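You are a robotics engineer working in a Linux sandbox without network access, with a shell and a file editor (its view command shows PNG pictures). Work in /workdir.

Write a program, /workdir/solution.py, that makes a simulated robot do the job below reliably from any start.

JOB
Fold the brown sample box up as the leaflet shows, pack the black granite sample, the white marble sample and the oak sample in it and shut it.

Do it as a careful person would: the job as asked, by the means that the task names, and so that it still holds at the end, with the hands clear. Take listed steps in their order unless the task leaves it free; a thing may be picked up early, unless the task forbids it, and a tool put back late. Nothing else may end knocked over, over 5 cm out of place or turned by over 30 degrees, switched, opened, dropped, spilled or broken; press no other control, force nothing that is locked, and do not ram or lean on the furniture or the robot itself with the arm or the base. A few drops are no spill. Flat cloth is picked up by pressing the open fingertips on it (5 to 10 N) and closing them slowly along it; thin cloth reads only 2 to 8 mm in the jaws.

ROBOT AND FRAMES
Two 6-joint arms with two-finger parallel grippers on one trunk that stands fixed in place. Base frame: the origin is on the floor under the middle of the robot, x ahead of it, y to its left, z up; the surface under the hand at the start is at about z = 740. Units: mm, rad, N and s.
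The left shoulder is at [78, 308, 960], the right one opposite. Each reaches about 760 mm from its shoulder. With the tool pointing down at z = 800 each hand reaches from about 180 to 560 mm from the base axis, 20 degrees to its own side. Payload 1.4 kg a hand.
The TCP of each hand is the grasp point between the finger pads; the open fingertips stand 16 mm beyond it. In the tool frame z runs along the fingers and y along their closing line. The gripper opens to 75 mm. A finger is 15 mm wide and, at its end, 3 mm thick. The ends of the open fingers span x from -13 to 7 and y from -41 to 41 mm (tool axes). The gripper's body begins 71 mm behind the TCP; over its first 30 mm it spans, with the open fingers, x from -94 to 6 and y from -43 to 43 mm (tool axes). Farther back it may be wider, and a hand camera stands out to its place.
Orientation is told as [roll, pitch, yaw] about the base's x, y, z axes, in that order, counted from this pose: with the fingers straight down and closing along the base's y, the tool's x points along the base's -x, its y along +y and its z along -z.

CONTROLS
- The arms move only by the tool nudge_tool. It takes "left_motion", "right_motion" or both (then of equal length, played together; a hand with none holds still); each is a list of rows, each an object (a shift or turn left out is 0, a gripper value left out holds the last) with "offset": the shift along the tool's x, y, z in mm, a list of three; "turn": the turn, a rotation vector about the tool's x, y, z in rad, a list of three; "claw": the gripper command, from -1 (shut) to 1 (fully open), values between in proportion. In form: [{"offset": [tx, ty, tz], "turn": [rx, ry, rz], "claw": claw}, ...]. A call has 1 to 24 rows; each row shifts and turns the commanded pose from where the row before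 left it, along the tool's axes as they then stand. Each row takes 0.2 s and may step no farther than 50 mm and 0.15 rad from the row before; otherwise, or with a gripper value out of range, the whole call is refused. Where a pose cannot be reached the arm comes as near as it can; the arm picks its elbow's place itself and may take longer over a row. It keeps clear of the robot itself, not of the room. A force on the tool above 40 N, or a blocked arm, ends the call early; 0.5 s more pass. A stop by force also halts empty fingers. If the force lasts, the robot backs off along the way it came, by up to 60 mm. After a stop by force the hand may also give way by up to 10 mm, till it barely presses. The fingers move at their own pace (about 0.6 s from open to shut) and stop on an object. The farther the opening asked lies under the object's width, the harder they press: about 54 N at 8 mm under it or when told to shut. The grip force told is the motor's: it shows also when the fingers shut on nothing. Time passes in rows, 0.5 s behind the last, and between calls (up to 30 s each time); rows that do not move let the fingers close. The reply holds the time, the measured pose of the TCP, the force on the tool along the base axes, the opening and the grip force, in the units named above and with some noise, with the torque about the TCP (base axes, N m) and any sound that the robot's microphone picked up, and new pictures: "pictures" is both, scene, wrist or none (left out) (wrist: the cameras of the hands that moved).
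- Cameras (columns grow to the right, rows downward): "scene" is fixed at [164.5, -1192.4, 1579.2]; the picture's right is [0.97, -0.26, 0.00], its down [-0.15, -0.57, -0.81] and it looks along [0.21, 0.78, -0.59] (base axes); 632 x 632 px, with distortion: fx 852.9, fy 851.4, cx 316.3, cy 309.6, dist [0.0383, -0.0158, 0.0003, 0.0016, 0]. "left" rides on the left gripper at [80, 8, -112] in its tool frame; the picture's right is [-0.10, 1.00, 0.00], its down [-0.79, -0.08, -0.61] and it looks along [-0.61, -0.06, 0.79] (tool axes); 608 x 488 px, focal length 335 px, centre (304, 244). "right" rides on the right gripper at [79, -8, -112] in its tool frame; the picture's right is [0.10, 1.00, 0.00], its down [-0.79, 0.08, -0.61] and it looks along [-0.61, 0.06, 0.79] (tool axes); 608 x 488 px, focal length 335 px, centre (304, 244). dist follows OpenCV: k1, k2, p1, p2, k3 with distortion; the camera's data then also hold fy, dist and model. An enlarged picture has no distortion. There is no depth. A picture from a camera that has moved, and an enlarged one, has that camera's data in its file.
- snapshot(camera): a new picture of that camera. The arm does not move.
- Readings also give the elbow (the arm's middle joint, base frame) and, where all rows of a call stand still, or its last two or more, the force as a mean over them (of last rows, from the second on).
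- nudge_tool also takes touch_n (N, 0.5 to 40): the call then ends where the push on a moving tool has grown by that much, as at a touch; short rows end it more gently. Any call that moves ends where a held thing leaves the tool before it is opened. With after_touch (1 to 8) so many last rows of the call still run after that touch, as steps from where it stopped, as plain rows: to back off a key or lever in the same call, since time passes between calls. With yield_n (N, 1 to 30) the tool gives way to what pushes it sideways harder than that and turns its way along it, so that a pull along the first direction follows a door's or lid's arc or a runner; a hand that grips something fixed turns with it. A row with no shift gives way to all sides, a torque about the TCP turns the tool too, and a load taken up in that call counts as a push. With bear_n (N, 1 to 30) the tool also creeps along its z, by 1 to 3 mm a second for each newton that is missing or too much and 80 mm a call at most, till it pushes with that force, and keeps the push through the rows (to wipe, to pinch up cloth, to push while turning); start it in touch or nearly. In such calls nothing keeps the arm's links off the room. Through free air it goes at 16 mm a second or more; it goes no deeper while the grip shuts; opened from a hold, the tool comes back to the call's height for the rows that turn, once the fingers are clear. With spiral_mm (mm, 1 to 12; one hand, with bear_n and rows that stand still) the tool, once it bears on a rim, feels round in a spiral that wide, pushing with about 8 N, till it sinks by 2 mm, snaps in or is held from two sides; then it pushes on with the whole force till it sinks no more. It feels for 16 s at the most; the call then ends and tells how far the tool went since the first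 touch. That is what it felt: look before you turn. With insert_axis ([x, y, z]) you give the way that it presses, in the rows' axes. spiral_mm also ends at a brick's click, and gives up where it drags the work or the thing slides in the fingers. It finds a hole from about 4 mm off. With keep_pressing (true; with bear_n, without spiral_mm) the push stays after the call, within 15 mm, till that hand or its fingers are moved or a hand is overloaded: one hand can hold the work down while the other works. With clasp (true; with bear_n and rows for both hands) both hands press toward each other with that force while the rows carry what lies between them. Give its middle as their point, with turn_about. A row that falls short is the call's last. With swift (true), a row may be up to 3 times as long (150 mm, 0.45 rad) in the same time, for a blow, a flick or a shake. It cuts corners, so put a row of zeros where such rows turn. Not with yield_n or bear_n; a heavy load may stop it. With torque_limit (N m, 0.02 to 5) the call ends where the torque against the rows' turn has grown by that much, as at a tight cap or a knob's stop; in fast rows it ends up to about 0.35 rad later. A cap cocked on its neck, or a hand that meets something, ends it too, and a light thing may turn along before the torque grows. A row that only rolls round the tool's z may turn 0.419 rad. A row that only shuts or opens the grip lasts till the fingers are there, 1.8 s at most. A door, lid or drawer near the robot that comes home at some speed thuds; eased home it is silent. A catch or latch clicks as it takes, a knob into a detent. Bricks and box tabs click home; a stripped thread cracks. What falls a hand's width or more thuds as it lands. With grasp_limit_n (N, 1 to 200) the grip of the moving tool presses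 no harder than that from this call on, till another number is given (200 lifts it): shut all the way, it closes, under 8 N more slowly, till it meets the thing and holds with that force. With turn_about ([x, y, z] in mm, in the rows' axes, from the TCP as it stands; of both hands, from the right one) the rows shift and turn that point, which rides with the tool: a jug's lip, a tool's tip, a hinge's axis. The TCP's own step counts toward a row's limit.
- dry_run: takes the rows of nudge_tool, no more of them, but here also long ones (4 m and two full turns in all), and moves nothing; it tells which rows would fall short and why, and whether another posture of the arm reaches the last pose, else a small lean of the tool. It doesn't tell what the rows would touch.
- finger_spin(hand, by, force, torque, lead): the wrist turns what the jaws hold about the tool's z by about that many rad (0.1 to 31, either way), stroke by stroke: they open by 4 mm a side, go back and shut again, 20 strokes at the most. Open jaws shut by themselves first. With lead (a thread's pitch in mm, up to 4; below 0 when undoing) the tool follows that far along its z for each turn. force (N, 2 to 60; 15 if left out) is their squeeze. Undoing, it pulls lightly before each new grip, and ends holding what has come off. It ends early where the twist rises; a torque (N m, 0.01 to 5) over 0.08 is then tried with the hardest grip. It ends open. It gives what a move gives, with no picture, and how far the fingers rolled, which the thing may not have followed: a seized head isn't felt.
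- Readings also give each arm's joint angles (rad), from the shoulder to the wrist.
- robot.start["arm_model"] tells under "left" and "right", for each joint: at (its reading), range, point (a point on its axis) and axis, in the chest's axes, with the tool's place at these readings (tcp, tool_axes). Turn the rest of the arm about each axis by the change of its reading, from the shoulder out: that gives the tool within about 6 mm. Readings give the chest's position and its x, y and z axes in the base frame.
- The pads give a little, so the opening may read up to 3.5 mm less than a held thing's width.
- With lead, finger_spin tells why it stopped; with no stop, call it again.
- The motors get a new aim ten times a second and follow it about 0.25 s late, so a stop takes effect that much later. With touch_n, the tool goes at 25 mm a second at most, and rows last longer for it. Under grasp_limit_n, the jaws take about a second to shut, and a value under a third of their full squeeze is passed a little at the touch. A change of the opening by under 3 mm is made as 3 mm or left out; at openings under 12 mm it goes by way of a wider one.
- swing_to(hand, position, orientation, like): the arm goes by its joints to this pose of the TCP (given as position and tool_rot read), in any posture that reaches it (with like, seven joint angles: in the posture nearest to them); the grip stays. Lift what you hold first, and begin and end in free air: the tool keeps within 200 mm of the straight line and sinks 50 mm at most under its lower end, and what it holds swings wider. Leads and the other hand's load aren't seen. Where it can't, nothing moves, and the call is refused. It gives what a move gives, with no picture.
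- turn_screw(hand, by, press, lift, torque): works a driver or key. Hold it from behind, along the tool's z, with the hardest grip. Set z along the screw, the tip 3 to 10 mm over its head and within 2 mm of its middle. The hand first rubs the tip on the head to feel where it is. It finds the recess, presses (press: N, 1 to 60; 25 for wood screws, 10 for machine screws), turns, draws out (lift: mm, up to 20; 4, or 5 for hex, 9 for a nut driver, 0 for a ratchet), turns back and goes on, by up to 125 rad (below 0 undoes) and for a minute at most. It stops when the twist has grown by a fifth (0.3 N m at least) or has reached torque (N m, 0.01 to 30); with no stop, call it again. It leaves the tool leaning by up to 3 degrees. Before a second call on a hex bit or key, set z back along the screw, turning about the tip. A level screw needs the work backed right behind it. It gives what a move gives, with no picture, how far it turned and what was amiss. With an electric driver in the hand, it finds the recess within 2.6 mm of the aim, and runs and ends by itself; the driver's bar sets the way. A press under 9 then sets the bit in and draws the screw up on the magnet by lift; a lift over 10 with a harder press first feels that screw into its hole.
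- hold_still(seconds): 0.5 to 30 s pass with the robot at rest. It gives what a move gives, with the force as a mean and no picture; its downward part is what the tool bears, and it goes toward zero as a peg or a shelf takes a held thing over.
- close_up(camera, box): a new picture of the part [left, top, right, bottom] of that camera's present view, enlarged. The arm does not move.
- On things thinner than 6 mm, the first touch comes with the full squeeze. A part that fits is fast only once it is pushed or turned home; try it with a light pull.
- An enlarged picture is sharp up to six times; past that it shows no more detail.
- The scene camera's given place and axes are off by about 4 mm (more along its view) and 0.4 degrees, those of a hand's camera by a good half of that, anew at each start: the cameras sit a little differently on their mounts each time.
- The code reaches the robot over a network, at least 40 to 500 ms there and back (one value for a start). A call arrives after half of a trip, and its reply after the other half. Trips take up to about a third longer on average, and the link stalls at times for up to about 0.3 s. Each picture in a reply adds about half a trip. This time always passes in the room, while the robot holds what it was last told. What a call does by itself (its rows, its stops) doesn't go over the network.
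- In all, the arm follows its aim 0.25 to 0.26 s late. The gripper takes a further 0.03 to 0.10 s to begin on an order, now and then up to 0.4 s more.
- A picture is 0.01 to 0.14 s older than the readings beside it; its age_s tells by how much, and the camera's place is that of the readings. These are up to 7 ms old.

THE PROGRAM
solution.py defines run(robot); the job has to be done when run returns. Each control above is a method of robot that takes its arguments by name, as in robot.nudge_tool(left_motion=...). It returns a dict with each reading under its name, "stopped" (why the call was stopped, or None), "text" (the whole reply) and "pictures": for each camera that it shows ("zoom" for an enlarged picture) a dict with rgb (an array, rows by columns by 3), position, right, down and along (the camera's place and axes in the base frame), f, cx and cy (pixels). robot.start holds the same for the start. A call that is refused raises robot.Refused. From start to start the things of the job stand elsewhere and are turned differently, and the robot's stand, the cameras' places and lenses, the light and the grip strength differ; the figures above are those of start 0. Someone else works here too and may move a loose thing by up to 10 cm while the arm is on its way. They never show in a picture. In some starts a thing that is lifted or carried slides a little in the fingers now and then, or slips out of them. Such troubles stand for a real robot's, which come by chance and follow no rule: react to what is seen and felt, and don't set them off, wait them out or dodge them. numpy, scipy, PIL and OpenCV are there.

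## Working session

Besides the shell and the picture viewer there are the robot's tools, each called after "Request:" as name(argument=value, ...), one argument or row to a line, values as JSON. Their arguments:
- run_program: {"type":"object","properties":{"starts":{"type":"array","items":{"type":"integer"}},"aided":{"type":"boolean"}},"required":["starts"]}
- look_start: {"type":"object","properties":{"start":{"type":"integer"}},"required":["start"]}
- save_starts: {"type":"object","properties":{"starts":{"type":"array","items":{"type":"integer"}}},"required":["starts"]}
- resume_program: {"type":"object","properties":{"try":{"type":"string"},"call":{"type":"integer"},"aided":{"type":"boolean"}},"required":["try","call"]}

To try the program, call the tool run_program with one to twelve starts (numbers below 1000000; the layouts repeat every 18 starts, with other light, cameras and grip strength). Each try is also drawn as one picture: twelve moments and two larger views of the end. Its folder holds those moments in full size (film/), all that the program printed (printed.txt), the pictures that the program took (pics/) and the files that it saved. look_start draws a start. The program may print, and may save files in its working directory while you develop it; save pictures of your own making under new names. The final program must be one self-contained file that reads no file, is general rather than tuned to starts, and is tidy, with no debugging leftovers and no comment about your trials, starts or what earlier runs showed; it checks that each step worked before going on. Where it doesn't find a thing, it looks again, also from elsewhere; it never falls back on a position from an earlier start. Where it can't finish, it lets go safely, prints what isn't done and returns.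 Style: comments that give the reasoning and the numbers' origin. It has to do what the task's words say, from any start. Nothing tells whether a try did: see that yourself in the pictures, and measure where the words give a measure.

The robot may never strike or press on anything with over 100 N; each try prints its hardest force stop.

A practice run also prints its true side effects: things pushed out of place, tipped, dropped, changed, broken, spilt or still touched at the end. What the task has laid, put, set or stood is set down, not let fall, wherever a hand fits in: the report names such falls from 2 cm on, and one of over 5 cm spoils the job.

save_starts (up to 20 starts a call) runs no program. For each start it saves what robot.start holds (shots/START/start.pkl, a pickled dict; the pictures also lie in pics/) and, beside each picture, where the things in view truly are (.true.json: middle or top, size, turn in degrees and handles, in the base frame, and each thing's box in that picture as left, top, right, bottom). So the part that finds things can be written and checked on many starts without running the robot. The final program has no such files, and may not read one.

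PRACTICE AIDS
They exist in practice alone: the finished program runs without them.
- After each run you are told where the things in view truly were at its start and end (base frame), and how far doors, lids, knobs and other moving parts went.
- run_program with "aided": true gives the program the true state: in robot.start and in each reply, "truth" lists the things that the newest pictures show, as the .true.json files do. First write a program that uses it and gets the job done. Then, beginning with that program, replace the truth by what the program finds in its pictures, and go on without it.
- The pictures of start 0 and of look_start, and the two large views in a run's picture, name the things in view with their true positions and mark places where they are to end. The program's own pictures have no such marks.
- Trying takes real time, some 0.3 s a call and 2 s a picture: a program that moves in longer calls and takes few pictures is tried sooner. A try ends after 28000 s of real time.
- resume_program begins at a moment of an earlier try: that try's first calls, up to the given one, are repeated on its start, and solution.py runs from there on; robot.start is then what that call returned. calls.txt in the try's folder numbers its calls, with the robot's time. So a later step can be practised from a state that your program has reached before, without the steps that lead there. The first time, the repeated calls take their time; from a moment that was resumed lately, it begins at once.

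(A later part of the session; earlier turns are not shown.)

```bash
cd /workdir && awk '/^STEP front wall/{p=1} /^STEP flap/{p=0} p' runs/086_start162/log.txt | sed 's/  */ /g; s/cpu.*//' | cut -c1-125 | head -64
```

```text
STEP front wall call 328 t657 
 stance left 1221
 stance left 73
 stance left 80
 stance left 141
 stance left 72
 stance left 156
 stance left 132
 stance left 874
 stance left 70
 site [ 377.7 -181.3 -14. ] [ 377.7 -191.3 13.5] [115, 33] [0, 12, 497]
 choose right 8 ('far side', 1, -30, 0, 1)
 330 t663 r(101,-32,74.6) e(-3,-2,-1) w40.0 g0 F-0 box(-4,-2,0)^0
 glance r [-3. 0.2 -0.2] 0.92
 332 t665 r(91,-33,21.4) e(-3,-3,0) w40.0 g0 F2 
 333 t670 r(92,-32,18.3) e(-3,-1,-3) w2.7 g14 F2 fs81
 334 t674 r(94,5,20.5) e(-6,-2,-1) w2.7 g15 F0 fs91 box(-3,-10,27)^1
 335 t676 r(95,6,20.5) e(-4,-1,-1) w39.7 g0 F1 fs83 box(-3,-10,27)^0
 336 t677 r(100,8,74.4) e(0,2,-1) w39.7 g0 F-3 box(-3,-10,27)^0
 339 t680 r(41,9,168.5) e(-3,3,1) w74.5 g0 F-3 box(-7,3,-0)^0
 look 340 rr [0.92, 0.97] [ 374.7 -190. 12.8] fs81 | err [ 5. 0.1 -0.2] ffe10 ns-3 
STEP front wall call 340 t680 
 stance left 77
 stance left 77
 stance left 98
 stance left 76
 stance left 86
 stance left 77
 stance left 213
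 site [ 374.7 -190. 12.8] [ 374.7 -190. 12.8] [35, 35] [0, 14, 504]
 342 t688 r(12,-48,114.2) e(12,18,41) w39.7 g0 F3 box(-5,1,0)^0
 343 t691 r(-2,-65,73.3) e(-2,1,0) w39.7 g0 F2 box(-5,1,0)^0
 345 t696 l(128,390,110.6) e(68,202,41) w0.0 g41 F2 box(-5,1,0)^0
 346 t700 l(61,188,68.2) e(1,0,-2) w0.0 g42 F3 box(-5,1,0)^0
 glance l [-3.5 1.5 0.2] 0.99
 348 t702 r(1,-67,9.4) e(-2,1,-1) w39.7 g0 F2 
 349 t704 r(4,-68,2.7) e(1,0,4) w39.7 g0 F4 
 350 t706 r(4,-68,3.1) e(1,0,2) w39.4 g0 F18 
 351 t708 l(65,187,14.2) e(5,-5,7) w0.0 g41 F7 
 352 t713 l(47,93,60.7) e(-13,18,37) w55.6 g0 F2 top11
 353 t717 l(54,89,7.4) e(-6,14,-17) w28.6 g0 F2 
 354 t719 l(60,76,6.1) e(-0,6,-1) w28.6 g0 F4 ns82 nfe94
 355 t721 l(59,71,22.4) e(-1,1,1) w31.6 g0 F-3 ffe81 ns80 nfe92
 356 t722 l(60,67,19.1) e(0,-3,8) w31.6 g0 F6 ffe85 ns86 nfe95
 357 t724 l(61,70,17.9) e(1,0,0) w27.8 g0 F11 ffe87 ns92 nfe91
 358 t726 l(61,71,16.6) e(1,1,-0) w27.8 g1 F25 
 359 t729 l(62,67,17.7) e(2,-3,1) w36.7 g0 F24 
 360 t731 l(60,76,16.9) e(0,6,-5) w36.7 g0 F-3 ns90 nfe81
 361 t733 l(60,79,20.2) e(-0,1,-2) w2.4 g26 F1 fs82 ffe90 ns84 nfe86
 FAILED Failed("the jaws don't shut on the double wall") ['do_step', 'roll_front', 'click_home']
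 362 t734 l(60,79,19.9) e(-0,0,-0) w2.2 g54 F4 
 363 t736 l(60,79,19.7) e(-0,0,-0) w24.0 g0 F2 ffe88 nfe76
 364 t738 l(60,81,114.3) e(-0,2,-6) w24.0 g0 F-3 ns81
 365 t740 r(4,-67,2.6) e(-1,0,-0) w39.7 g0 F-3 
 366 t742 r(5,-67,3.6) e(-0,0,1) w61.6 g0 F-3 
 367 t744 r(7,-67,120.4) e(3,0,0) w61.6 g0 F-3 
 369 t747 r(-141,-161,163.9) e(1,2,4) w61.6 g0 F0 
 373 t752 l(60,169,146.1) e(-1,1,-2) w75.1 g0 F0 
 376 t759 r(-14,18,86.2) e(-1,1,-0) w74.5 g0 F3 
 379 t770 r(-26,72,156.3) e(-0,2,2) w74.5 g0 F-3 
 382 t785 r(-80,73,138.9) e(-1,2,1) w74.5 g0 F1 
 look 383 lrlrrr [0.95, 0.99, 0.84, 0.74, 0.98, 0.91] [ 371.6 -189. 13.3] front0 top19 inner0 fs80 ns78 | err [1.8 0.1 0.2] t
STEP upright near side call 383 t785 
 choose right 0 ('near side', 1, -30, 0, 1)
```

```bash
cd /workdir && ls && cat fin.sh mk.sh && wc -l src/*.py && grep -n "log(" src/[a-w]_*.py
```

```text
dev
fin.sh
mk.sh
pics
runs
shots
solution.py
solution_081.py
src
src_v1
src_v10
src_v11
src_v12
src_v13
src_v14
src_v15
src_v16
src_v17
src_v18
src_v19
src_v2
src_v20
src_v3
src_v4
src_v5
src_v6
src_v7
src_v8
src_v9
start0
cd /workdir; cat src/[a-w]_*.py > solution.py; python3 -c "import ast;ast.parse(open(\"solution.py\").read())"; wc -l solution.py
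#!/bin/bash
cd /workdir; cat src/[a-w]_*.py src/x_dev.py ${1:-dev/e.py} > solution.py; python3 -c "import ast;ast.parse(open('solution.py').read())"
    97 src/a_geo.py
   196 src/b_arm.py
   197 src/c_rig.py
    80 src/d_box.py
   246 src/e_vis.py
   163 src/f_survey.py
   162 src/g_room.py
   137 src/h_track.py
   103 src/k_stance.py
   105 src/l_site.py
   654 src/m_moves.py
   141 src/n_pack.py
   169 src/w_flow.py
   174 src/x_dev.py
  2624 total
src/e_vis.py:8:CARD_OVER_TABLE = 0.565  # in log(red / blue); a camera's colour cast shifts both alike
src/e_vis.py:69:        self.warmth = np.log(red / blue) - self.arm.cast[0]
src/e_vis.py:70:        self.green = cv2.GaussianBlur(np.log(green * green / red / blue), (0, 0), 2) - self.arm.cast[1]
src/h_track.py:75:    return np.log(np.maximum(1, sigma / np.r_[1.5, 1.5, 0.6, [1.5] * len(NAMES)])).sum()
src/m_moves.py:539:    log("    twist", name, h, grip, first, last)
```

```bash
cd /workdir && cat src/m_moves.py
```

```text
# ---------------------------------------------------------------- small moves
def withdraw(rig, h, height=75):
    """Straight up, till the fingertips are over the walls; at the end of the arm's reach the tool tips outward."""
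    arm = rig.arms[h]
    p, R = arm.true(arm.aim)
    if p[2] < TABLE + height - 5:
        rig.play({h: rig.line(h, [(p + 4 * EZ, R)], step=4) + rig.line(h, [above(arm, p, R, TABLE + height - p[2])], step=15)}, rest=0)


def above(arm, p, R, lift):
    """A pose lifted by so much, and tipped outward as little as is needed to reach it: the wrist can't point down from high up."""
    Rs = rots(unit(cross(p - arm.base, EZ)), np.arange(0, 40, 2.0)) @ R
    room = arm.ik(p + lift * EZ, Rs)[1]
    return p + lift * EZ, Rs[np.argmax(room >= min(0.04, room.max()))]


def reach(rig, goals, blocks):
    """Bring the hands, one after the other, to goals {hand: (tip, R, claw)}."""
    for h, (p, R, claw) in goals.items():
        arm = rig.arms[h]
        q = arm.ik(*above(arm, p, R, 0))[0]
        move_to(rig, h, q, claw, blocks, stay=h != next(iter(goals)))
        # Friction accounts for 3 mm or so; more means that the robot's commanded pose is no longer the one reckoned here.
        if np.linalg.norm(rig.error(h)) > 6:
            rig.anchor(h)
            rig.play({h: [(q, claw, None)]})


def touch(rig, h, p, R):
    """Set the fingertips down on what lies at p. A push given before they are down would swing the soft wrist aside."""
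    arm = rig.arms[h]
    rig.play({h: rig.line(h, [(p + 10 * EZ, R), (p + 7 * EZ, R)], step=15)})
    arm.learn()
    rig.play({h: [(arm.ik(p + k * EZ, R)[0], arm.claw, None) for k in (5, 2.5, 0, -2, -4)]})
    return arm.true()


def hold_down(rig, h, p, R, force=16):
    """Pin the card to the table. The push stays on till the hand is moved; it keeps well under the robot's stop at 40 N."""
    arm, level = rig.arms[h], p[2]
    p, R = touch(rig, h, p, R)
    if p[2] > level + 8:
        raise Failed("the holding hand doesn't get down to the card")
    rig.play({h: [(arm.ik(p - 1.2 * f * EZ, R)[0], arm.claw, -f * force * EZ) for f in (0.3, 0.7, 1)]}, rest=0)


def clear_of(rig, h, q, blocks):
    """Park the other arm if it is near any of these postures."""
    if rig.gap(h, q, 75, fixed=False).min() < 25:
        park(rig, other(h), blocks)


# Each move from here on is a generator: it plans, yields its cost, and only then acts. So do_step() can ask what it would cost
# with the box elsewhere.
def drag(rig, box, goal):
    """Slide the flat blank along with the fingertips on it: the pads grip card better than the table does."""
    way = np.r_[goal[:2] - box.pose[:2], 0]

    def pose(t, x, turn, tilt):
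        R = Rz(turn) @ Ry(tilt) @ DOWN
        return box.at(x, -40, CARD + lowest(R)) + t * way, R
    options = pose_grid((-30, 0, 30), range(0, 360, 30), (-20, 0, 20))
    cost, h, option, q = choose(rig, options, lambda *o: [pose(0, *o), pose(1, *o)],
                                lambda x, turn, tilt: 0.2 * abs(x) + 0.5 * abs(tilt), 60, box.blocks())
    yield cost
    arm = rig.arms[h]
    p, R = pose(0, *option)
    clear_of(rig, h, q, box.blocks())
    reach(rig, {h: (p + 70 * EZ, R, claw_of(60))}, box.blocks())
    glance(rig, h, {})
    hold_down(rig, h, p, R, 7)
    p, R = arm.true(arm.aim)
    rig.play({h: rig.line(h, [(p + way - 2 * EZ, R)], step=10, push=7 * (0.3 * unit(way) - EZ))})
    rig.play({h: [(arm.ik(*arm.true())[0], arm.claw, -7 * EZ)]})
    withdraw(rig, h)
    look(rig, Box(box.pose + way, box.angles), {}, [h])


def wall_grip(box, wall, lean, v, tilt, flip):
    """Jaws round a wall, 20 mm over its crease."""
    return box.on(wall, 20, v, 3.5 * (wall == "front")), leaning(unit(box.frames[wall][1][:, 2] * [1, 1, 0]), lean, tilt * flip, flip)


GRIPS = [(v, tilt, flip) for v in (-30, 30) for tilt in (-20, 0) for flip in (1, -1)]


def carry(rig, box, goal, walls=(*SIDES, "front")):
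    """Take the box by a wall that stands and slide it to the goal. A side wall is set upright on the way."""
    walls = [name for name in walls if box.angles[name] > (35 if name in rig.done else 65) and (name in SIDES or rig.clicked)]

    def pose(t, angle, wall, follow, *grip):
        b = Box(box.pose + t * (goal - box.pose), box.angles | {wall: angle or box.angles[wall]})
        return wall_grip(b, wall, follow * (b.angles[wall] - 90), *grip)

    def own_cost(wall, follow, v, tilt, flip):
        # follow: how much of the wall's lean the jaws take on. A wall that still wants setting upright is preferred.
        return (0.3 * abs(tilt) + 0.3 * (1 - follow) * (90 - box.angles[wall])
                + (30 * (wall == "front") if rig.clicked else 8 * ("upright " + wall in rig.done)))
    options = [(wall, follow, *grip) for wall in walls for follow in (0, 0.5, 1) for grip in GRIPS]
    if options:
        cost, h, option, q = choose(rig, options, lambda *o: [pose(0, None, *o), pose(0.5, 90, *o), pose(1, 90, *o)],
                                    own_cost, 45, near=box.blocks(), lift=55)
    if not options or cost > AWKWARD and (goal != box.pose)[:2].any():
        yield from drag(rig, box, goal)
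        return
    yield cost
    arm, wall = rig.arms[h], option[0]
    p, R = pose(0, None, *option)
    clear_of(rig, h, q, box.blocks())
    reach(rig, {h: (p - 55 * R[:, 2], R, claw_of(40 if box.angles[wall] > 65 else 60))}, box.blocks())
    box = glance(rig, h, {} if rig.clicked else {wall: (30, 90)})
    rig.play({h: rig.line(h, [pose(0, None, *option)], step=15)}, rest=0)
    rig.play({h: [(arm.aim, -1, None)]}, rest=8, grasp_limit_n=10)  # gently: it is only card
    upright = 90 if rig.clicked else 93
    option = (wall, 1, *option[2:])
    n = math.ceil(np.linalg.norm((goal - box.pose) * [1, 1, 4]) / 16)
    rig.play({h: rig.line(h, [pose(0, upright, *option)], step=15)
              + [(arm.ik(*pose(t, upright, *option))[0], -1, None) for t in np.linspace(0, 1, n + 1)[1:]]}, rest=max(1, 12 - n))
    rig.play({h: [(arm.aim, claw_of(40), None)]}, grasp_limit_n=200)
    withdraw(rig, h)
    if look(rig, Box(goal, box.angles | dict.fromkeys(rig.loose, 81)), rig.loose, [h]).angles[wall] > 75 - 3 * rig.setbacks:
        rig.done.add("upright " + wall)


def set_upright(rig, box, side):
    return carry(rig, box, box.pose, [side])


# ---------------------------------------------------------------- folding
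def stroke(rig, box, name, top, dwell, enough):
    """Fold a panel further with one hand, up to the angle top; hold it there for dwell seconds; it is done once it rests at
    enough.

    No finger gets under card that lies flat. So one finger (the heel) stands on the blank inside the crease, the other closes on
    the panel's cut edge, and the hand rolls back over the heel, which lifts the edge. What the crease keeps of that gives the
    next stroke a better hold, till the edge slides up the pad and the closing jaws double the panel over. Each failure changes
    the heel's place, the lean and the squeeze a little.
    """
    panel = PANELS[name]
    L = panel.length + (name == "top") * PANELS["inner"].length  # the wall's narrow top is worked by the inner wall's edge
    rest = max(0, box.angles[name] + (name == "top") * box.angles["inner"])
    flat = rest < 9 or name == "top"
    edge = L * cosd(rest) + CARD / 2 * sind(rest)  # how far outside the crease the edge stands
    # Where the jaws close along the arm, the wrist is too stiff to settle on both fingers: the lean must be right by itself.
    radial = name in SIDES + WINGS
    inside = min(68 - edge, (16, 16, 20, 20)[rig.setbacks % 4] + 3 * radial if flat else 35)
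    wide = min(inside + edge + (7 if flat else 14), 75)
    # The heel stands on 3 mm of card and the outer finger just over the table: about 2 degrees at this opening.
    lean0 = 2.7 if flat and not radial else (2, 2, 2.6, 2, 1.5)[rig.setbacks % 5]

    def crease():
        o, Rp = box.folded(dict.fromkeys(lineage(name), 0)).frames[name]
        return o, Rp[:, 0], Rp[:, 1]

    def pose(v, lean, tilt, flip):
        R = leaning(e, lean, tilt, flip)
        return o + v * along - inside * e + flip * R[:, 1] * wide / 2 + (1.5 + 6.4 * abs(R[2, 0])) * EZ, R
    o, e, along = crease()
    cost, h, (v, tilt, flip, end), q = choose(
        rig, pose_grid((-15, 0, 15), range(-25, 26, 5), (1, -1), (-44, -39, -34)),
        lambda v, tilt, flip, end: [pose(v, lean, tilt, flip) for lean in (lean0, end)],
        lambda v, tilt, flip, end: 0.1 * abs(v) + 0.9 * abs(tilt) + 2 * (44 + end), wide, box.blocks([name, *lineage(name)]), press=20)
    yield cost
    arm = rig.arms[h]

    def row(lean, width, claw, press, share=1.0, pull=0.0, deep=0.0):
        """The hand rolled about the heel, which bears this share of the press; pull keeps the heel from sliding outward."""
        R = rv(cross(EZ, e) * math.radians(lean)) @ R0
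        half = flip * R[:, 1] * width / 2
        return arm.ik(heel + half - deep * EZ, R)[0], claw_of(claw), np.r_[-press * EZ - pull * e, cross(half, share * press * EZ)]
    p, R = pose(v, lean0, tilt, flip)
    clear_of(rig, h, q, box.blocks())
    reach(rig, {h: (p + 72 * EZ, R, claw_of(wide))}, box.blocks())
    box = glance(rig, h, {name: (0, 36 if name == "top" else min(111, 3 * rest + 60))})
    o, e, along = crease()
    p, R0 = touch(rig, h, *pose(v, lean0, tilt, flip))
    heel = p - flip * R0[:, 1] * arm.width / 2
    # The heel holds by friction (about 0.6), so it presses harder than the jaws squeeze.
    if flat:
        rig.play({h: [row(0, arm.width, claw, 21 * t, 0.5, deep=1.2 * t) for t, claw in ((0.3, wide), (0.7, wide), (1, wide), (1, 0))]},
                 rest=7, grasp_limit_n=(12, 12, 15)[rig.setbacks % 3] + 4 * radial)
    else:
        rig.play({h: [row(0, w, 0, 15 * t, deep=1.2 * t) for w, t in zip(np.linspace(wide, inside + edge, 4), (0.3, 0.7, 1, 1))]},
                 rest=6, grasp_limit_n=7)
    p, R0 = arm.true()
    heel, w = p - flip * R0[:, 1] * arm.width / 2, arm.width
    # Heel, crease and edge make a triangle with two fixed sides, d and L. It gives the jaws' opening at each lean, and at last.
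    d, turn = max(0, w - edge) if rest < 50 else (o - heel) @ e, end - lean0
    slope = math.degrees(math.atan2(L * sind(rest), w))

    def width_at(lean):
        return (d * cosd(slope - lean) + math.sqrt(max(0, L * L - (d * sind(slope - lean)) ** 2))) * cosd(slope) + w - d - edge
    last = max(5, d * cosd(end) + L * cosd(top + end) + 2 if top + end <= 90 else (d * sind(top) + 3) / sind(top + end))
    if rest >= 50:
        rig.play({h: [row(lean, x, last, 17, 1, 1) for lean, x in zip(np.linspace(0, turn, 9), np.linspace(w, last, 9))]})
    elif w < edge - 6:
        turn = 0  # the edge has slipped under the finger
    elif flat:
        # Slowly at first, while the finger has only the lowest millimetre of its pad on the edge.
        rig.play({h: [row(lean, width_at(lean), last, 21) for lean in (0, -1, -3, -6, -9, -12, -15, -18)]}, rest=0)
        turn = turn if arm.width > edge - 3 else -18
        rig.play({h: [row(lean, width_at(lean), last, 21) for lean in np.arange(turn, -17, 5)[::-1]]}, rest=3, grasp_limit_n=12)
    else:
        rig.play({h: [row(lean, width_at(lean), last, 17, 1, 3.5) for lean in np.linspace(0, turn, 10)]}, rest=3)
    if turn and last + 7 < arm.width < L - 8 and not flat:
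        rig.play({h: [row(turn, x, last, f) for x, f in zip(np.linspace(arm.width, last, 5), (3, 7, 11, 15, 15))]}, grasp_limit_n=15)
    doubled = turn and arm.width < L - 8 and not flat
    if doubled:
        rig.call("hold_still", seconds=dwell)
    rig.play({h: [row(turn, x, x, 10) for x in np.linspace(arm.width, wide, 4)[1:]]
              + [row(lean, wide, wide, 4) for lean in np.linspace(turn, 0, 4)[1:]]}, rest=0, grasp_limit_n=200)
    withdraw(rig, h)
    box = look(rig, box.folded({name: min(85, 2 * rest + 15)}), rig.loose, [h])
    if box.angles[name] > enough - (6 + 2 * rig.setbacks if name in SIDES and doubled and rest > 36 else rig.setbacks):
        rig.done.add(name)


def fold_ear(rig, box, name):
    """Sweep an ear round its upright crease with the shut fingers, while the other hand pins the box down.

    From about 160 degrees it springs back to square. The back ears go farther: the back wall would jam on one that stands out.
    """
    panel, top = PANELS[name], 158 + 5 * ("back" in name) + 2 * min(rig.setbacks, 2)
    side, start = panel.parent, box.angles[name]
    v = -6 * np.sign(box.frames[name][1][2, 1])  # below the middle, to bend the side wall less

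    def sweep(first, last, n):
        return [box.folded({name: a}) for a in np.linspace(first, last, n)]

    def tip(b, R):
        """The fingers push at first with the longest lever, then safely off the edge; they stay higher than they may sag."""
        p = against(b, name, panel.length - np.interp(b.angles[name], [0, 60], [7, 17]), v, R)
        return np.maximum(p, [-np.inf, -np.inf, TABLE + 14])
    few = sweep(start, top, 5)
    way, tilt = rig.rng.uniform(0, 2 * math.pi, 500), rig.rng.uniform(0, 30, 500)
    tools = rots(np.c_[np.cos(way), np.sin(way), 0 * way], tilt) @ rots(EZ, rig.rng.uniform(0, 360, 500)) @ DOWN
    # The slanted edge of the fingers overhangs by 41 degrees, so it must not be what pushes.
    slanted = np.maximum(0, -(tools[:, :, 0] @ A([b.frames[name][1][:, 2] for b in few]).T).min(1) - 0.25)
    flats = {"lid": (12, 62, 112), "base": (20 if rig.clicked else 70,), "front": (28,), "inner": (15,)}
    spots = np.vstack([patch(box, flat, us, (-45, 0, 45)) for flat, us in flats.items()])
    spots = spots[(spots[:, 2] < TABLE + 7) & (np.linalg.norm(spots - few[2].on(name, panel.length), axis=1) > 100)]

    def behind(R):
        return tip(box, R) - 12 * unit(box.frames[name][1][:, 2] * [1, 1, 0])
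    path = np.stack([behind(tools) + 50 * EZ, behind(tools)] + [tip(b, tools) for b in few[1:]], 1)
    cost, h, k, (ph, Rh) = stance(rig, path, tools[:, None], 0.7 * tilt + 150 * slanted, spots,
                                  box.blocks([name, side]), box.blocks() + few[-1].blocks())
    yield cost
    arm, R = rig.arms[h], tools[k]
    reach(rig, {other(h): (ph + 70 * EZ, Rh, claw_of(60)), h: (behind(R) + 50 * EZ, R, -1)}, box.blocks())
    box = glance(rig, h, {side: (45, 90), name: (0, 120)})
    hold_down(rig, other(h), ph, Rh, 10)
    rig.done.discard("upright " + side)
    # An ear takes about 0.6 N, which would hold the soft wrist back by 3 mm.
    rig.play({h: rig.line(h, [(behind(R), R)], step=15)
              + [(arm.ik(tip(b, R), R)[0], -1, 0.6 * b.frames[name][1][:, 2])
                 for b in sweep(start, top, math.ceil((top - start) / 11) + 1)]}, rest=12)
    rig.play({h: [(arm.ik(tip(b, R), R)[0], -1, None) for b in sweep(top, 65, 5)]}, rest=0)
    withdraw(rig, h)
    withdraw(rig, other(h))
    if look(rig, box.folded({name: 85, side: 76}), rig.loose, HANDS).angles[name] > (75 if "front" in name else 84) - rig.setbacks:
        rig.done.add(name)


# The front wall is rolled over in one sweep. The leading fingertip gets under the raised inner wall, lifts the front wall
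< truncated lines 268-394 >
...for k in path]})
    press_past_ears(rig, h, flip, way[1])
    for tilt in (way[1], PALM_TILT):
        if not rig.clicked:
            click_home(rig, h, flip, tilt)
    if not rig.clicked:
        raise Failed("the tabs don't click")
    withdraw(rig, h, 120)
    withdraw(rig, other(h))
    look(rig, box, rig.loose, HANDS)


def inspect(rig, box):
    """The back ears must still stand square, or the back wall will jam on them."""
    yield 0
    box = look(rig, box, dict.fromkeys(EARS[:2], (60, 104)))
    slack = {name for name in EARS[:2] if box.angles[name] < 82 - rig.setbacks}
    rig.done = rig.done - slack if slack else rig.done | {"inspection"}


def behind_lid(b, lean, tilt, flip, back=22):
    """Shut fingers on the lid's outer face, or hooked under its edge while it overhangs more than they lean."""
    Y = b.R[:, 1]
    R = leaning(-Y, np.interp(b.angles["back"] + b.angles["lid"], [50, 110], [38, lean]), tilt, flip)
    corner = b.on("lid", PANELS["lid"].length, 0, -CARD / 2)
    hooked = corner + min(22, (corner[2] - TABLE - 6) / -R[2, 2]) * R[:, 2] + 6 * unit(-Y + (Y @ R[:, 2]) * R[:, 2])
    flat = b.on("lid", PANELS["lid"].length - back, 0, -CARD / 2 - 2)
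    return (flat if back > 22 or (hooked - flat) @ b.frames["lid"][1][:, 2] > 0 else hooked), R


def raise_lid(rig, box):
    """Fold the back wall up, with the lid on it, while the other hand pins the base down.

    The hand lifts the lid by its flap till the crease keeps it off the table; then it gets under the lid and pushes it upright.
    It springs back to about 36 degrees, which leaves the box open for packing.
    """
    Y = box.R[:, 1]
    turns = ((box.angles["back"], box.angles["lid"], 54), (25, 0, 42), (55, 0, 25))  # back wall, lid, flap

    def grip(back, lid, flap, tilt, flip):
        return box.folded({"back": back, "lid": lid, "flap": flap}).on("flap", 14), leaning(Y, back + lid + flap - 90, tilt, flip)

    def lift(back, tilt, flip):
        return behind_lid(box.folded({"back": back, "lid": np.interp(back, [10, 90], [0, 20])}), 20, -tilt, -flip)
    options = [(tilt, flip) for tilt in (-20, -10, 0, 10, 20) for flip in (1, -1)]
    table = [[grip(*turn, *o) for turn in turns] + [lift(11, *o), lift(90, *o)] for o in options]
    ps, Rs = A([[p for p, R in row] for row in table]), A([[R for p, R in row] for row in table])
    cost, h, k, (ph, Rh) = stance(rig, ps, Rs, 0.5 * np.abs(options)[:, 0], patch(box, "base", (0, 20, 40), (-30, 0, 30)), [],
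                                  box.folded({"back": 0, "lid": 0}).blocks(["flap"]), 40)
    yield cost
    option = options[k]
    arm = rig.arms[h]
    (p, R), lid = grip(*turns[0], *option), box.frames["lid"][1]
    reach(rig, {other(h): (ph + 70 * EZ, Rh, claw_of(60)), h: (p + lid @ [22, 0, 60], R, claw_of(50))}, box.blocks())
    box = glance(rig, h, {"back": (0, 60), "lid": (0, 45), "flap": (6, 51)})
    hold_down(rig, other(h), ph, Rh, 14)
    p, R = grip(*turns[0], *option)
    rig.play({h: rig.line(h, [(p + lid @ [22, 0, 4], R)], step=15)}, rest=0)
    rig.play({h: rig.line(h, [(p, R)], step=3, claw=-1)}, rest=8, grasp_limit_n=10)
    rig.play({h: [(arm.ik(*grip(*turn, *option))[0], -1, 3 * (sind(turn[0]) * EZ - cosd(turn[0]) * Y))
                  for turn in [*np.linspace(*turns[:2], 7)[1:], *np.linspace(*turns[1:], 8)[1:]]]}, rest=8)
    rig.play({h: rig.line(h, [grip(20, 0, 35, *option)], step=25)}, rest=0)
    rig.play({h: [(arm.aim, claw_of(45), None)]}, grasp_limit_n=200)
    p, R = arm.true(arm.aim)
    p1, R1 = lift(11, *option)
    rig.play({h: rig.line(h, [(p - 40 * R[:, 2], R)], step=20)}, rest=0)
    rig.go(h, p1 - 70 * Y + 40 * EZ, R1, step=25, claw=-1, rest=0)
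    rig.play({h: rig.line(h, [(p1 - 40 * Y, R1), (p1, R1)], step=12)
              + [(arm.ik(*lift(back, *option))[0], -1, None) for back in np.linspace(16, 90, 13)]}, rest=15)
    rig.play({h: [(arm.ik(*lift(back, *option))[0], -1, None) for back in (84, 71, 58, 46, 33)]}, rest=0)
    p, R = arm.true(arm.aim)
    rig.go(h, p - 45 * Y + 10 * EZ, R, step=25, rest=0)
    withdraw(rig, other(h))
    box = look(rig, box.folded({"back": 38, "lid": 3, "flap": 28}), rig.loose)
    if box.angles["back"] > 20:
        rig.done.add("back wall")
    else:
        rig.done -= {"inspection", min(EARS[:2], key=box.angles.get)}  # only a back ear can be in its way
        raise Failed("the back wall doesn't come up")


# Ways to pinch a wing or the flap: the fingers' straight edge toward the crease (1) or away from it (-1), the tool's slant from
# the crease, and how far the panel is then folded. A wing goes only as far as the hand, with that slant, keeps off the lid.
WING_PINCHES = [(1, -8, 94), (1, 0, 110), (1, 10, 125), (1, 20, 152), (1, 30, 152), (1, 45, 152), (-1, 45, 110), (-1, 55, 152),
                (-1, 65, 152)]
FLAP_PINCHES = [(flip, slant, 88) for flip in (1, -1) for slant in (70, 90, 110)]


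def pinch(box, name, back, angle, flip, slant):
    """Jaws on the middle of the flap, or on a wing's upper corner: 21 mm from the crease, a finger fits between wing and lid."""
    o, Rp = box.folded({"back": back, name: angle}).frames[name]
    out, along = Rp[:, 0], Rp[:, 1] * (-1 if name == "far wing" else 1)
    z, x = -cosd(slant) * along - sind(slant) * out, flip * (sind(slant) * along - cosd(slant) * out)
    return o + (14 * out if name == "flap" else 21 * out + 43 * along - 6.4 * flip * x), np.c_[x, cross(z, x), z]


def twists(box, name):
    """The ways to fold a wing or the flap, with their costs: the pinch, and the folds of back wall and panel at first and at last.

    The wrist can't always line up with the panel as it lies. Then the closing jaws fold it to meet them; by a panel that is still
    about flat they can also lift the lid.
    """
    back, rest, ways, costs = box.angles["back"], box.angles[name], [], []
    for flip, slant, top in FLAP_PINCHES if name == "flap" else WING_PINCHES:
        short = 0 if name == "flap" else (152 - top) * (0.25 if rest < 30 else 2)
        for lead, lift, rise in pose_grid((0, 17, 34), (0, 12, 24) if rest < 25 else [0], (0, 16, 32)):
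            ways.append(((flip, slant), A([back + lift, rest + lead]), A([back + rise, top])))
            costs.append(short + max(0, math.hypot(lead, lift) - 20) + 0.15 * lift + 0.1 * rise)
    return ways, A(costs)


def twist_job(box, name):
    def cost(rig, poses):
        model = Box([0, 0, 0], {"back": 40, name: box.angles[name]})
        ways, own = twists(model, name)
        table = [[pinch(model, name, *turn, *grip) for turn in turns] for grip, *turns in ways[::2]]
        return np.maximum(0, job(["right"], table, own[::2], pose_grid((-65, 65), (-80, 80), [TABLE]))(rig, poses) - 15)
    return cost


def twist(rig, box, name, what, enough):
    """Pinch a wing or the flap of the raised lid and turn it about its crease, while the other hand pins the box down.

    A mere push would swing the lid instead, as its lever is five times as long. The step is done once the panel rests at enough.
    """
    ways, own = twists(box, name)

    def resting(angle, R, off):
        """The open jaws round the panel as it rests at this angle, or so far off it."""
        return pinch(box, name, box.angles["back"], angle, *grip)[0] - off * R[:, 2], R

    def turning(turns):
        return {h: [(arm.ik(*pinch(box, name, *turn, *grip))[0], -1, None) for turn in turns]}
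    table = []
    for grip, first, last in ways:
        row = [pinch(box, name, *turn, *grip) for turn in np.linspace(first, last, 3)]
        table.append(row + [resting(box.angles[name], row[0][1], off) for off in (0, 40)])
    ps, Rs = A([[p for p, R in row] for row in table]), A([[R for p, R in row] for row in table])
    # Once the samples cover the floor, the other hand presses on one of them.
    tops = [box.at(*PLACES[kind], CARD + SAMPLE_THICK) for kind in SAMPLES if kind + " sample" in rig.done]
    spots, span = (A(tops), 24) if tops else (patch(box, "base", (-25, 10, 45), (-55, -28, 0, 28, 55)), 56)
    cost, h, k, (ph, Rh) = stance(rig, ps, Rs, own, spots, [], box.blocks(["lid", "flap", *WINGS]), 56, span)
    yield cost - 15
    arm, (grip, first, last) = rig.arms[h], ways[k]
    R, rest = pinch(box, name, *first, *grip)[1], 0.63 * (last[1] - 12.5)
    log("    twist", name, h, grip, first, last)
    reach(rig, {other(h): (ph + 70 * EZ, Rh, claw_of(span)), h: (*resting(box.angles[name], R, 40), claw_of(56))}, box.blocks())
    box = glance(rig, h, {"back": (24, 54), "lid": (0, box.angles["lid"] + 15), "flap": (0, 66), name: (0, 105)})
    hold_down(rig, other(h), ph, Rh, 14)
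    arm.learn()
    rig.go(h, *resting(box.angles[name], R, 0))
    turns = np.linspace((box.angles["back"], box.angles[name]), first, 7)[1:]
    rig.play({h: [(arm.ik(pinch(box, name, *turn, *grip)[0], R)[0], claw_of(width), None)
                  for turn, width in zip(turns, np.linspace(44, 12, 6))]})
    # A crease takes about 0.1 N m and the pads have 17 mm of the wing, so they need 6 N; twice that where a finger meets the flap.
    rig.play({h: [(arm.aim, -1, None)]}, rest=3, grasp_limit_n=22)
    if not 1 < arm.width < 8:
        raise Failed("the %s isn't in the jaws" % name)
    turns = np.linspace(first, last, 2 + int(max(0, last[1] - first[1]) / 7))
    rig.play(turning(turns))
    rig.call("hold_still", seconds=12 if rest > 80 else 3)
    rig.play(turning(turns[turns[:, 1] > rest][::-1]), rest=0)
    R = arm.true(arm.aim)[1]
    rig.play({h: [(arm.aim, claw_of(40), None)] * 2 + rig.line(h, [resting(rest, R, 0), resting(rest, R, 45)], 12, claw_of(40))},
             rest=2, grasp_limit_n=200)
    withdraw(rig, other(h))
    if look(rig, box.folded({name: rest}), rig.loose, [h]).angles[name] > enough - rig.setbacks:
        rig.done.add(what)


# How far the lid is still open (degrees) and how far its flap is folded, while the left hand tucks it in.
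TUCK = A([(19, 45), (21, 70), (23, 100), (17, 105)], float)


def on_lid(box, back, lid, tilt, flip):
    """The right hand behind the lid. Once that tips forward the fingers move off its edge, to leave the left hand room at the flap."""
    return behind_lid(box.folded({"back": back, "lid": lid}), 30, tilt, flip, np.interp(back + lid, [100, 125], [22, 58]))


def on_flap(box, rise, flap, tilt, flip):
    """The open left hand with the back of one finger on the flap's edge: so the gripper stands 42 mm farther from the other one."""
    R = leaning(box.R[:, 1], 18, tilt, flip)
    edge = box.folded({"back": 90, "lid": 90 - rise, "flap": flap}).on("flap", PANELS["flap"].length, 0, -CARD / 2)
    return edge + 14 * R[:, 2] + 42 * flip * R[:, 1], R


def tuck_in(rig, box, hold, tuck):
    """With the lid held ajar by the right hand, the left one folds the flap in behind the front wall; then the lid is pressed down."""
    arm, mate, Y = rig.arms["right"], rig.arms["left"], box.R[:, 1]
    arm.learn()
    p, R = on_flap(box, *TUCK[0], *tuck)
    rig.go("left", p + 10 * Y, R)
    mate.learn()

    def lid_row(lid, forward, down):
        # The forward push keeps the back wall upright against its spring.
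        return arm.ik(*on_lid(box, 90, lid, *hold))[0], -1, forward * Y - down * EZ

    def together(first, last, n):
        way = np.linspace(first, last, n + 1)[1:]
        rig.play({"left": [(mate.ik(*on_flap(box, *k, *tuck))[0], 1, -push * Y) for k in way],
                  "right": [lid_row(90 - rise, 1.5, 1) for rise, flap in way]})
    push = 2.0
    together(TUCK[0], TUCK[1], 5)
    together(TUCK[1], TUCK[2], 6)
    # The flap's spring holds the soft arm back (0.2 N a mm): add push till the finger is where the edge clears the wall.
    for _ in range(4):
        lack = rig.error("left") @ Y
        if lack < 2:
            break
        push += min(0.15 * lack, 1.5)
        together(TUCK[2], TUCK[2], 2)
    together(TUCK[2], TUCK[3], 5)
    # With the lid at 80 degrees the flap is 10 mm deep behind the wall and stays there without the left hand.
    for press in (3, 6, 9, 12):
        rig.play({"right": [lid_row(76 + press / 3, 2, press)]}, rest=2)
        if arm.tip()[2] < on_lid(box, 90, 80, *hold)[0][2]:
            break
    p, R = mate.true()
    rig.play({"left": rig.line("left", [(p - 40 * R[:, 2] + 4 * Y, R)], step=6) + [(mate.ik(p - 45 * R[:, 2] + 30 * Y, R)[0], 1, None)],
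              "right": [lid_row(lid, 2, 2) for lid in np.linspace(82, 91, 8)]})
    for press in (3, 4, 5.5, 7, 9):
        if rig.error("right")[2] > 0:
            rig.play({"right": [lid_row(91, 2, press)]}, rest=2)
    # A crease that is held for a while springs back less.
    rig.call("hold_still", seconds=12)


def shut_lid(rig, box):
    """Push the lid over from behind, so that its wings go down inside the side walls, tuck the flap in, and see that it stays."""
    Y, lid = box.R[:, 1], np.clip(box.angles["lid"], 15, 50)
    turns = [*np.linspace((box.angles["back"] - 8, box.angles["lid"]), (92, lid), 8),
             *np.linspace((92, lid), (90, 90 - TUCK[0, 0]), 12)[1:]]
    options = [(tilt, flip) for tilt in (-20, -10, 0, 10, 20) for flip in (1, -1)]
    cost, _, hold, _ = choose(rig, options, lambda *o: [on_lid(box, *turn, *o) for turn in [*turns[::6], (90, 90)]],
                              lambda tilt, flip: 0.3 * abs(tilt), 0, hands=["right"])
    more, _, tuck, _ = choose(rig, options, lambda *o: [on_flap(box, *k, *o) for k in TUCK],
                              lambda tilt, flip: 0.5 * abs(tilt), 75, hands=["left"])
    yield cost + more
    arm = rig.arms["right"]
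    (p, R), (pf, Rf) = on_lid(box, *turns[0], *hold), on_flap(box, *TUCK[0], *tuck)
    reach(rig, {"left": (pf + 25 * Y + 15 * EZ, Rf, 1), "right": (p - 40 * Y + 20 * EZ, R, -1)}, box.blocks())
    box = glance(rig, "left", {"back": (30, 93), "lid": (0, 105), "flap": (24, 105)})
    rig.play({"right": rig.line("right", [(p, R)], step=15) + [(arm.ik(*on_lid(box, *turn, *hold))[0], -1, None) for turn in turns]})
    # If the hand stays high, a wing stands on a side wall: the lid isn't forced, but let up again.
    propped = rig.error("right")[2] > 12
    if propped:
        rig.loose |= dict.fromkeys(WINGS, (45, 105))
    else:
        tuck_in(rig, box, hold, tuck)
    # Back along the lid's arc, so that a lid that doesn't hold rises gently behind the fingers.
    p, R = arm.true(arm.aim)
    rig.play({"right": rig.line("right", [(p + 30 * EZ, R)], step=5)
              + [(arm.ik(*on_lid(box, 90, lid, *hold))[0], -1, None) for lid in range(65, -1, -13)]})
    rig.go("right", *on_lid(box, 50, 20, *hold), step=25)
    box = look(rig, box if propped else box.folded({"back": 88, "lid": 90, "flap": 90}), rig.loose, ["left"])
    if box.angles["back"] < 77 or box.angles["back"] + box.angles["lid"] < 172:
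        if propped:
            rig.done.discard(min(WINGS, key=box.angles.get))
        raise Failed("the lid doesn't stay shut")
    rig.done.add("lid")
```

```bash
cd /workdir && sed -n 262,400p src/m_moves.py
```

```text
    withdraw(rig, other(h))
    if look(rig, box.folded({name: 85, side: 76}), rig.loose, HANDS).angles[name] > (75 if "front" in name else 84) - rig.setbacks:
        rig.done.add(name)


# The front wall is rolled over in one sweep. The leading fingertip gets under the raised inner wall, lifts the front wall
# by it, and turns it down inside, while the jaws open so that the other finger ends outside the front wall.
# Folds of the front wall, its top and the inner wall; the jaws' opening; the tool's outward lean; its push along y and z.
ROLL = A([(0, 4, 0, 0, 38, -1, 0), (2, 22, 4, 0, 38, -.5, 1), (12, 33, 8, 0, 38, -.7, 1), (30, 33, 8, 40, 38, -1, .7),
          (50, 33, 8, 56, 38, -1, 0), (70, 33, 8, 56, 38, -1, -.3), (88, 34, 8, 56, 38, -1, -.6), (89, 52, 12, 56, 32, -.7, -1.5),
          (88, 60, 30, 52, 20, 0, -2.5), (88, 55, 62, 44, 10, .3, -2.5), (88, 55, 85, 36, 4, .5, -2.5), (88, 55, 97, 29, 0, .5, -2)])
# Once these creases are bent, the outer finger raises the wall instead: y and z of its tip, and the rest as above.
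ROLL_AGAIN = A([(142, 6, 75, 38, 0, 0), (128, 6, 75, 38, -1.5, 0), (119, 14, 75, 38, -1.5, 0), (113, 23, 75, 38, -1.5, 0),
                (106, 30, 75, 38, -1.5, 0), (97, 36, 75, 38, -1.5, 0), (88, 41, 75, 38, -2, 0), (84, 45, 66, 38, -2, .5),
                (84, 46, 44, 38, -2, .5), (84, 43, 42, 36, -2, 0), (84, 40, 37, 22, -2, -1), (84, 36, 32, 8, -1.5, -2.5),
                (85, 26, 29, 0, -1, -2)])
# Tilted by 26 degrees along the wall, the gripper comes down on the wall's top with its palm (tool axes, from the fingertips).
# The fingers pinch 60 mm off the wall's middle, so that the palm bears between the two tabs.
PINCH_X, PALM_TILT, PALM = -60, 26, A([-88, 0, -87.0])


def roll_path(box, setbacks):
    """Rows of y and z of the leading fingertip, 12 mm from the inner wall's edge, followed by the last columns of ROLL."""
    if box.angles["top"] + box.angles["inner"] > (70, 70, 70, 58, 82)[setbacks % 5]:
        return A([(y - width * cosd(lean), z + width * sind(lean), width, lean, *push) for y, z, width, lean, *push in ROLL_AGAIN])
    # Creases that are already bent give way sooner.
    least = [0, 17 + 1.1 * box.angles["top"], 8 + 1.1 * box.angles["inner"]]
    path = [(188, 5, 0, 38, 0, 0)]
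    for row in ROLL:
        folds = np.maximum(row[:3], np.minimum(least, 62) * (10 < row[0] and row[2] < 40))
        path.append((*Box([0, 0, 0], dict(zip(("front", "top", "inner"), folds))).on("inner", 34)[1:] + [0, 1 - TABLE], *row[3:]))
    return A(path)


def astride(box, flip, y, z, width, lean=0, x=PINCH_X, tilt=PALM_TILT, twist=0):
    """Jaws across the front wall, with the inner fingertip at y and z. As the tool comes upright it shifts to where it will pinch."""
    R = leaning(box.R[:, 1], lean, tilt * flip, flip) @ Rz(twist * lean / 38)
    return box.at(np.interp(lean, (10, 38), (PINCH_X, x)) * flip, y, z) + flip * R[:, 1] * width / 2, R


def press_past_ears(rig, h, flip, tilt):
    """Press the inner wall down over the front ears, whose corners stand proud while the side walls lean outward.

    It gives way all at once. The arm is a spring of 0.34 N a mm, so a push that is in proportion to the fingertips' height can't
    throw them on the table. Before each harder push the hand eases off, which lets a caught ear spring back.
    """
    arm, box = rig.arms[h], rig.box
    for stiffness in (0.14, 0.19, 0.24, 0.28, 0.32, 0.36, 0.38):
        z = arm.height()
        if z < 27:
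            break
        y = np.interp(z, [25, 35, 45], [56, 49, 43])
        push = stiffness * z * box.R @ [0, max(3, 48 - z) / 60, -1]
        rig.play({h: [(arm.ik(*astride(box, flip, y, z + dz, 88 - y, tilt=tilt))[0], claw_of(88 - y), t * push)
                      for dz, t in [(8, 0)] * (5 if z > 35 else 0) + [(0, 0.3), (-3, 0.7), (-6, 1), (-6, 1), (-6, 1), (-6, 0.5)]]})
    if arm.height() > 33:
        raise Failed("the inner wall rests on an ear")


def click_home(rig, h, flip, tilt):
    """Pinch the double wall and press on its top till the tabs are heard to drop into their slots."""
    arm, box = rig.arms[h], rig.box
    X, Y = box.R[:, 0], box.R[:, 1]

    def press(f, y, width, rest, up=3, **kw):
        """Bear on the palm with the force f, or lift it by up, with the jaws' middle at y."""
        p, R = astride(box, flip, y, low, 0)
        F = -f * (EZ + 0.1 * Y)
        push = np.r_[F, cross(R @ PALM, F)] if f else None
        rig.play({h: [(arm.ik(p + (F / 12 if f else up * EZ) * k, R)[0], claw_of(width), push) for k in (0.9, 1)]}, rest=rest, **kw)
    rig.go(h, *astride(box, flip, 56, min(21, arm.height()), 28, tilt=tilt), claw=claw_of(28), rest=4, grasp_limit_n=20)
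    if arm.width > 35 or rig.error(h) @ Y > 14:
        raise Failed("the inner wall doesn't turn down")
    # Tilt the tool. Friction on the card holds it back along the wall, and then the palm would land on the side wall.
    slide = 0
    for _ in range(3):
        slide -= np.clip(0.15 * rig.error(h) @ X, -2, 2)
        rig.go(h, *astride(box, flip, 56, 21, 28), step=15, claw=claw_of(31), push=slide * X + 1.5 * EZ, rest=2, grasp_limit_n=200)
        if abs(rig.error(h) @ X) < 10:
            break
    rig.play({h: [(arm.ik(*astride(box, flip, 56, z, 28))[0], arm.claw, None) for z in (16, 11)]})
    if arm.height() > 28:
        raise Failed("the hand doesn't come down on the wall")
    low = np.clip(arm.height(), 13, 19)
    # Flatten the top under the palm. The jaws then open a little, for the wall's friction on the outer finger would lock it.
    press(14, 70, 28, 1)
    press(24, 70, 28, 1)
    press(24, 70, 37, 10)
    # The tabs scrape over the base, so the palm lets up while the jaws shut. At 9.4 mm the jaws hold them over their slots
    # without clamping them; opening to 22 mm lets tabs that went too far slide back.
    for attempt in range(4):
        press(0, 78 if attempt else 70, arm.width, 1)
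        press(0, 78, 0, 5, grasp_limit_n=25)
        for _ in range(6):
            if arm.width > 12:
                press(0, 78, arm.width + 4, 2, 7, grasp_limit_n=200)
                press(0, 78, 0, 8, 7)
        if not 6 < arm.width < 20:
            raise Failed("the jaws don't shut on the double wall")
        press(14, 78, 0, 1, grasp_limit_n=25)
        press(24, 78, 0, 1)
        press(24, 78, 9.4, 6, grasp_limit_n=200)
        press(24, 78, 22, 6)
        if rig.clicked:
            break
    press(0, 78, 30, 1)


def roll_front(rig, box):
    """Raise the front wall, roll it over the front ears and click it home, while the other hand pins the base down."""
    path = roll_path(box, rig.setbacks)
    options = pose_grid((1, -1), (PINCH_X, -20, 30), (-20, -10, 0, 10, 20), (-20, 0, 20))
    # The last pose is checked 15 mm too high, as the palm is meant to come close to the side wall.
    table = [[astride(box, flip, *k[:4], *way) for k in path[[0, 5, 7, 9, 11]]] + [astride(box, flip, 56, 35, 28)]
             for flip, *way in options]
    ps, Rs = A([[p for p, R in row] for row in table]), A([[R for p, R in row] for row in table])
    # The wall gets past the ears most surely with the fingers at its near end all the way; the other ways are for want of room.
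    own = np.abs(options[:, 1:] - [PINCH_X, 0, 0]) @ [0.3, 0.4, 0.3] + 35 * (options[:, :2] != [1, PINCH_X]).any(1)
    cost, h, k, (ph, Rh) = stance(rig, ps, Rs, own, patch(box, "base", (-66, -50), (-30, 0, 30)), [],
                                  box.blocks(["front", "top", "inner"]), 45, 40)
    # Two hands so close together always cost about 20.
    yield cost - 20
    arm, (flip, *way) = rig.arms[h], options[k]
    first, R = astride(box, flip, *path[0, :4], *way)
    reach(rig, {other(h): (ph + 70 * EZ, Rh, claw_of(40)), h: (first + 65 * EZ, R, claw_of(path[0, 2]))}, box.blocks())
    box = glance(rig, h, {"front": (0, 90), "top": (0, 90), "inner": (0, 110)} | dict.fromkeys(SIDES, (45, 90)))
    hold_down(rig, other(h), ph, Rh)
    rig.done -= {"upright " + side for side in SIDES}  # a roll that fails may push them outward
    first, R = astride(box, flip, *path[0, :4], *way)
    rig.play({h: rig.line(h, [(first + box.R @ [0, 8, 25], R), (first + box.R @ [0, 4, 2], R)], step=15)})
    arm.learn()
    path = np.vstack([np.linspace(a, b, 4)[1:] for a, b in zip(path[:-1], path[1:])])
    rig.play({h: [(arm.ik(*astride(box, flip, *k[:4], *way))[0], claw_of(k[2]), box.R @ [0, *k[4:]]) for k in path]})
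    press_past_ears(rig, h, flip, way[1])
    for tilt in (way[1], PALM_TILT):
        if not rig.clicked:
            click_home(rig, h, flip, tilt)
    if not rig.clicked:
        raise Failed("the tabs don't click")
```

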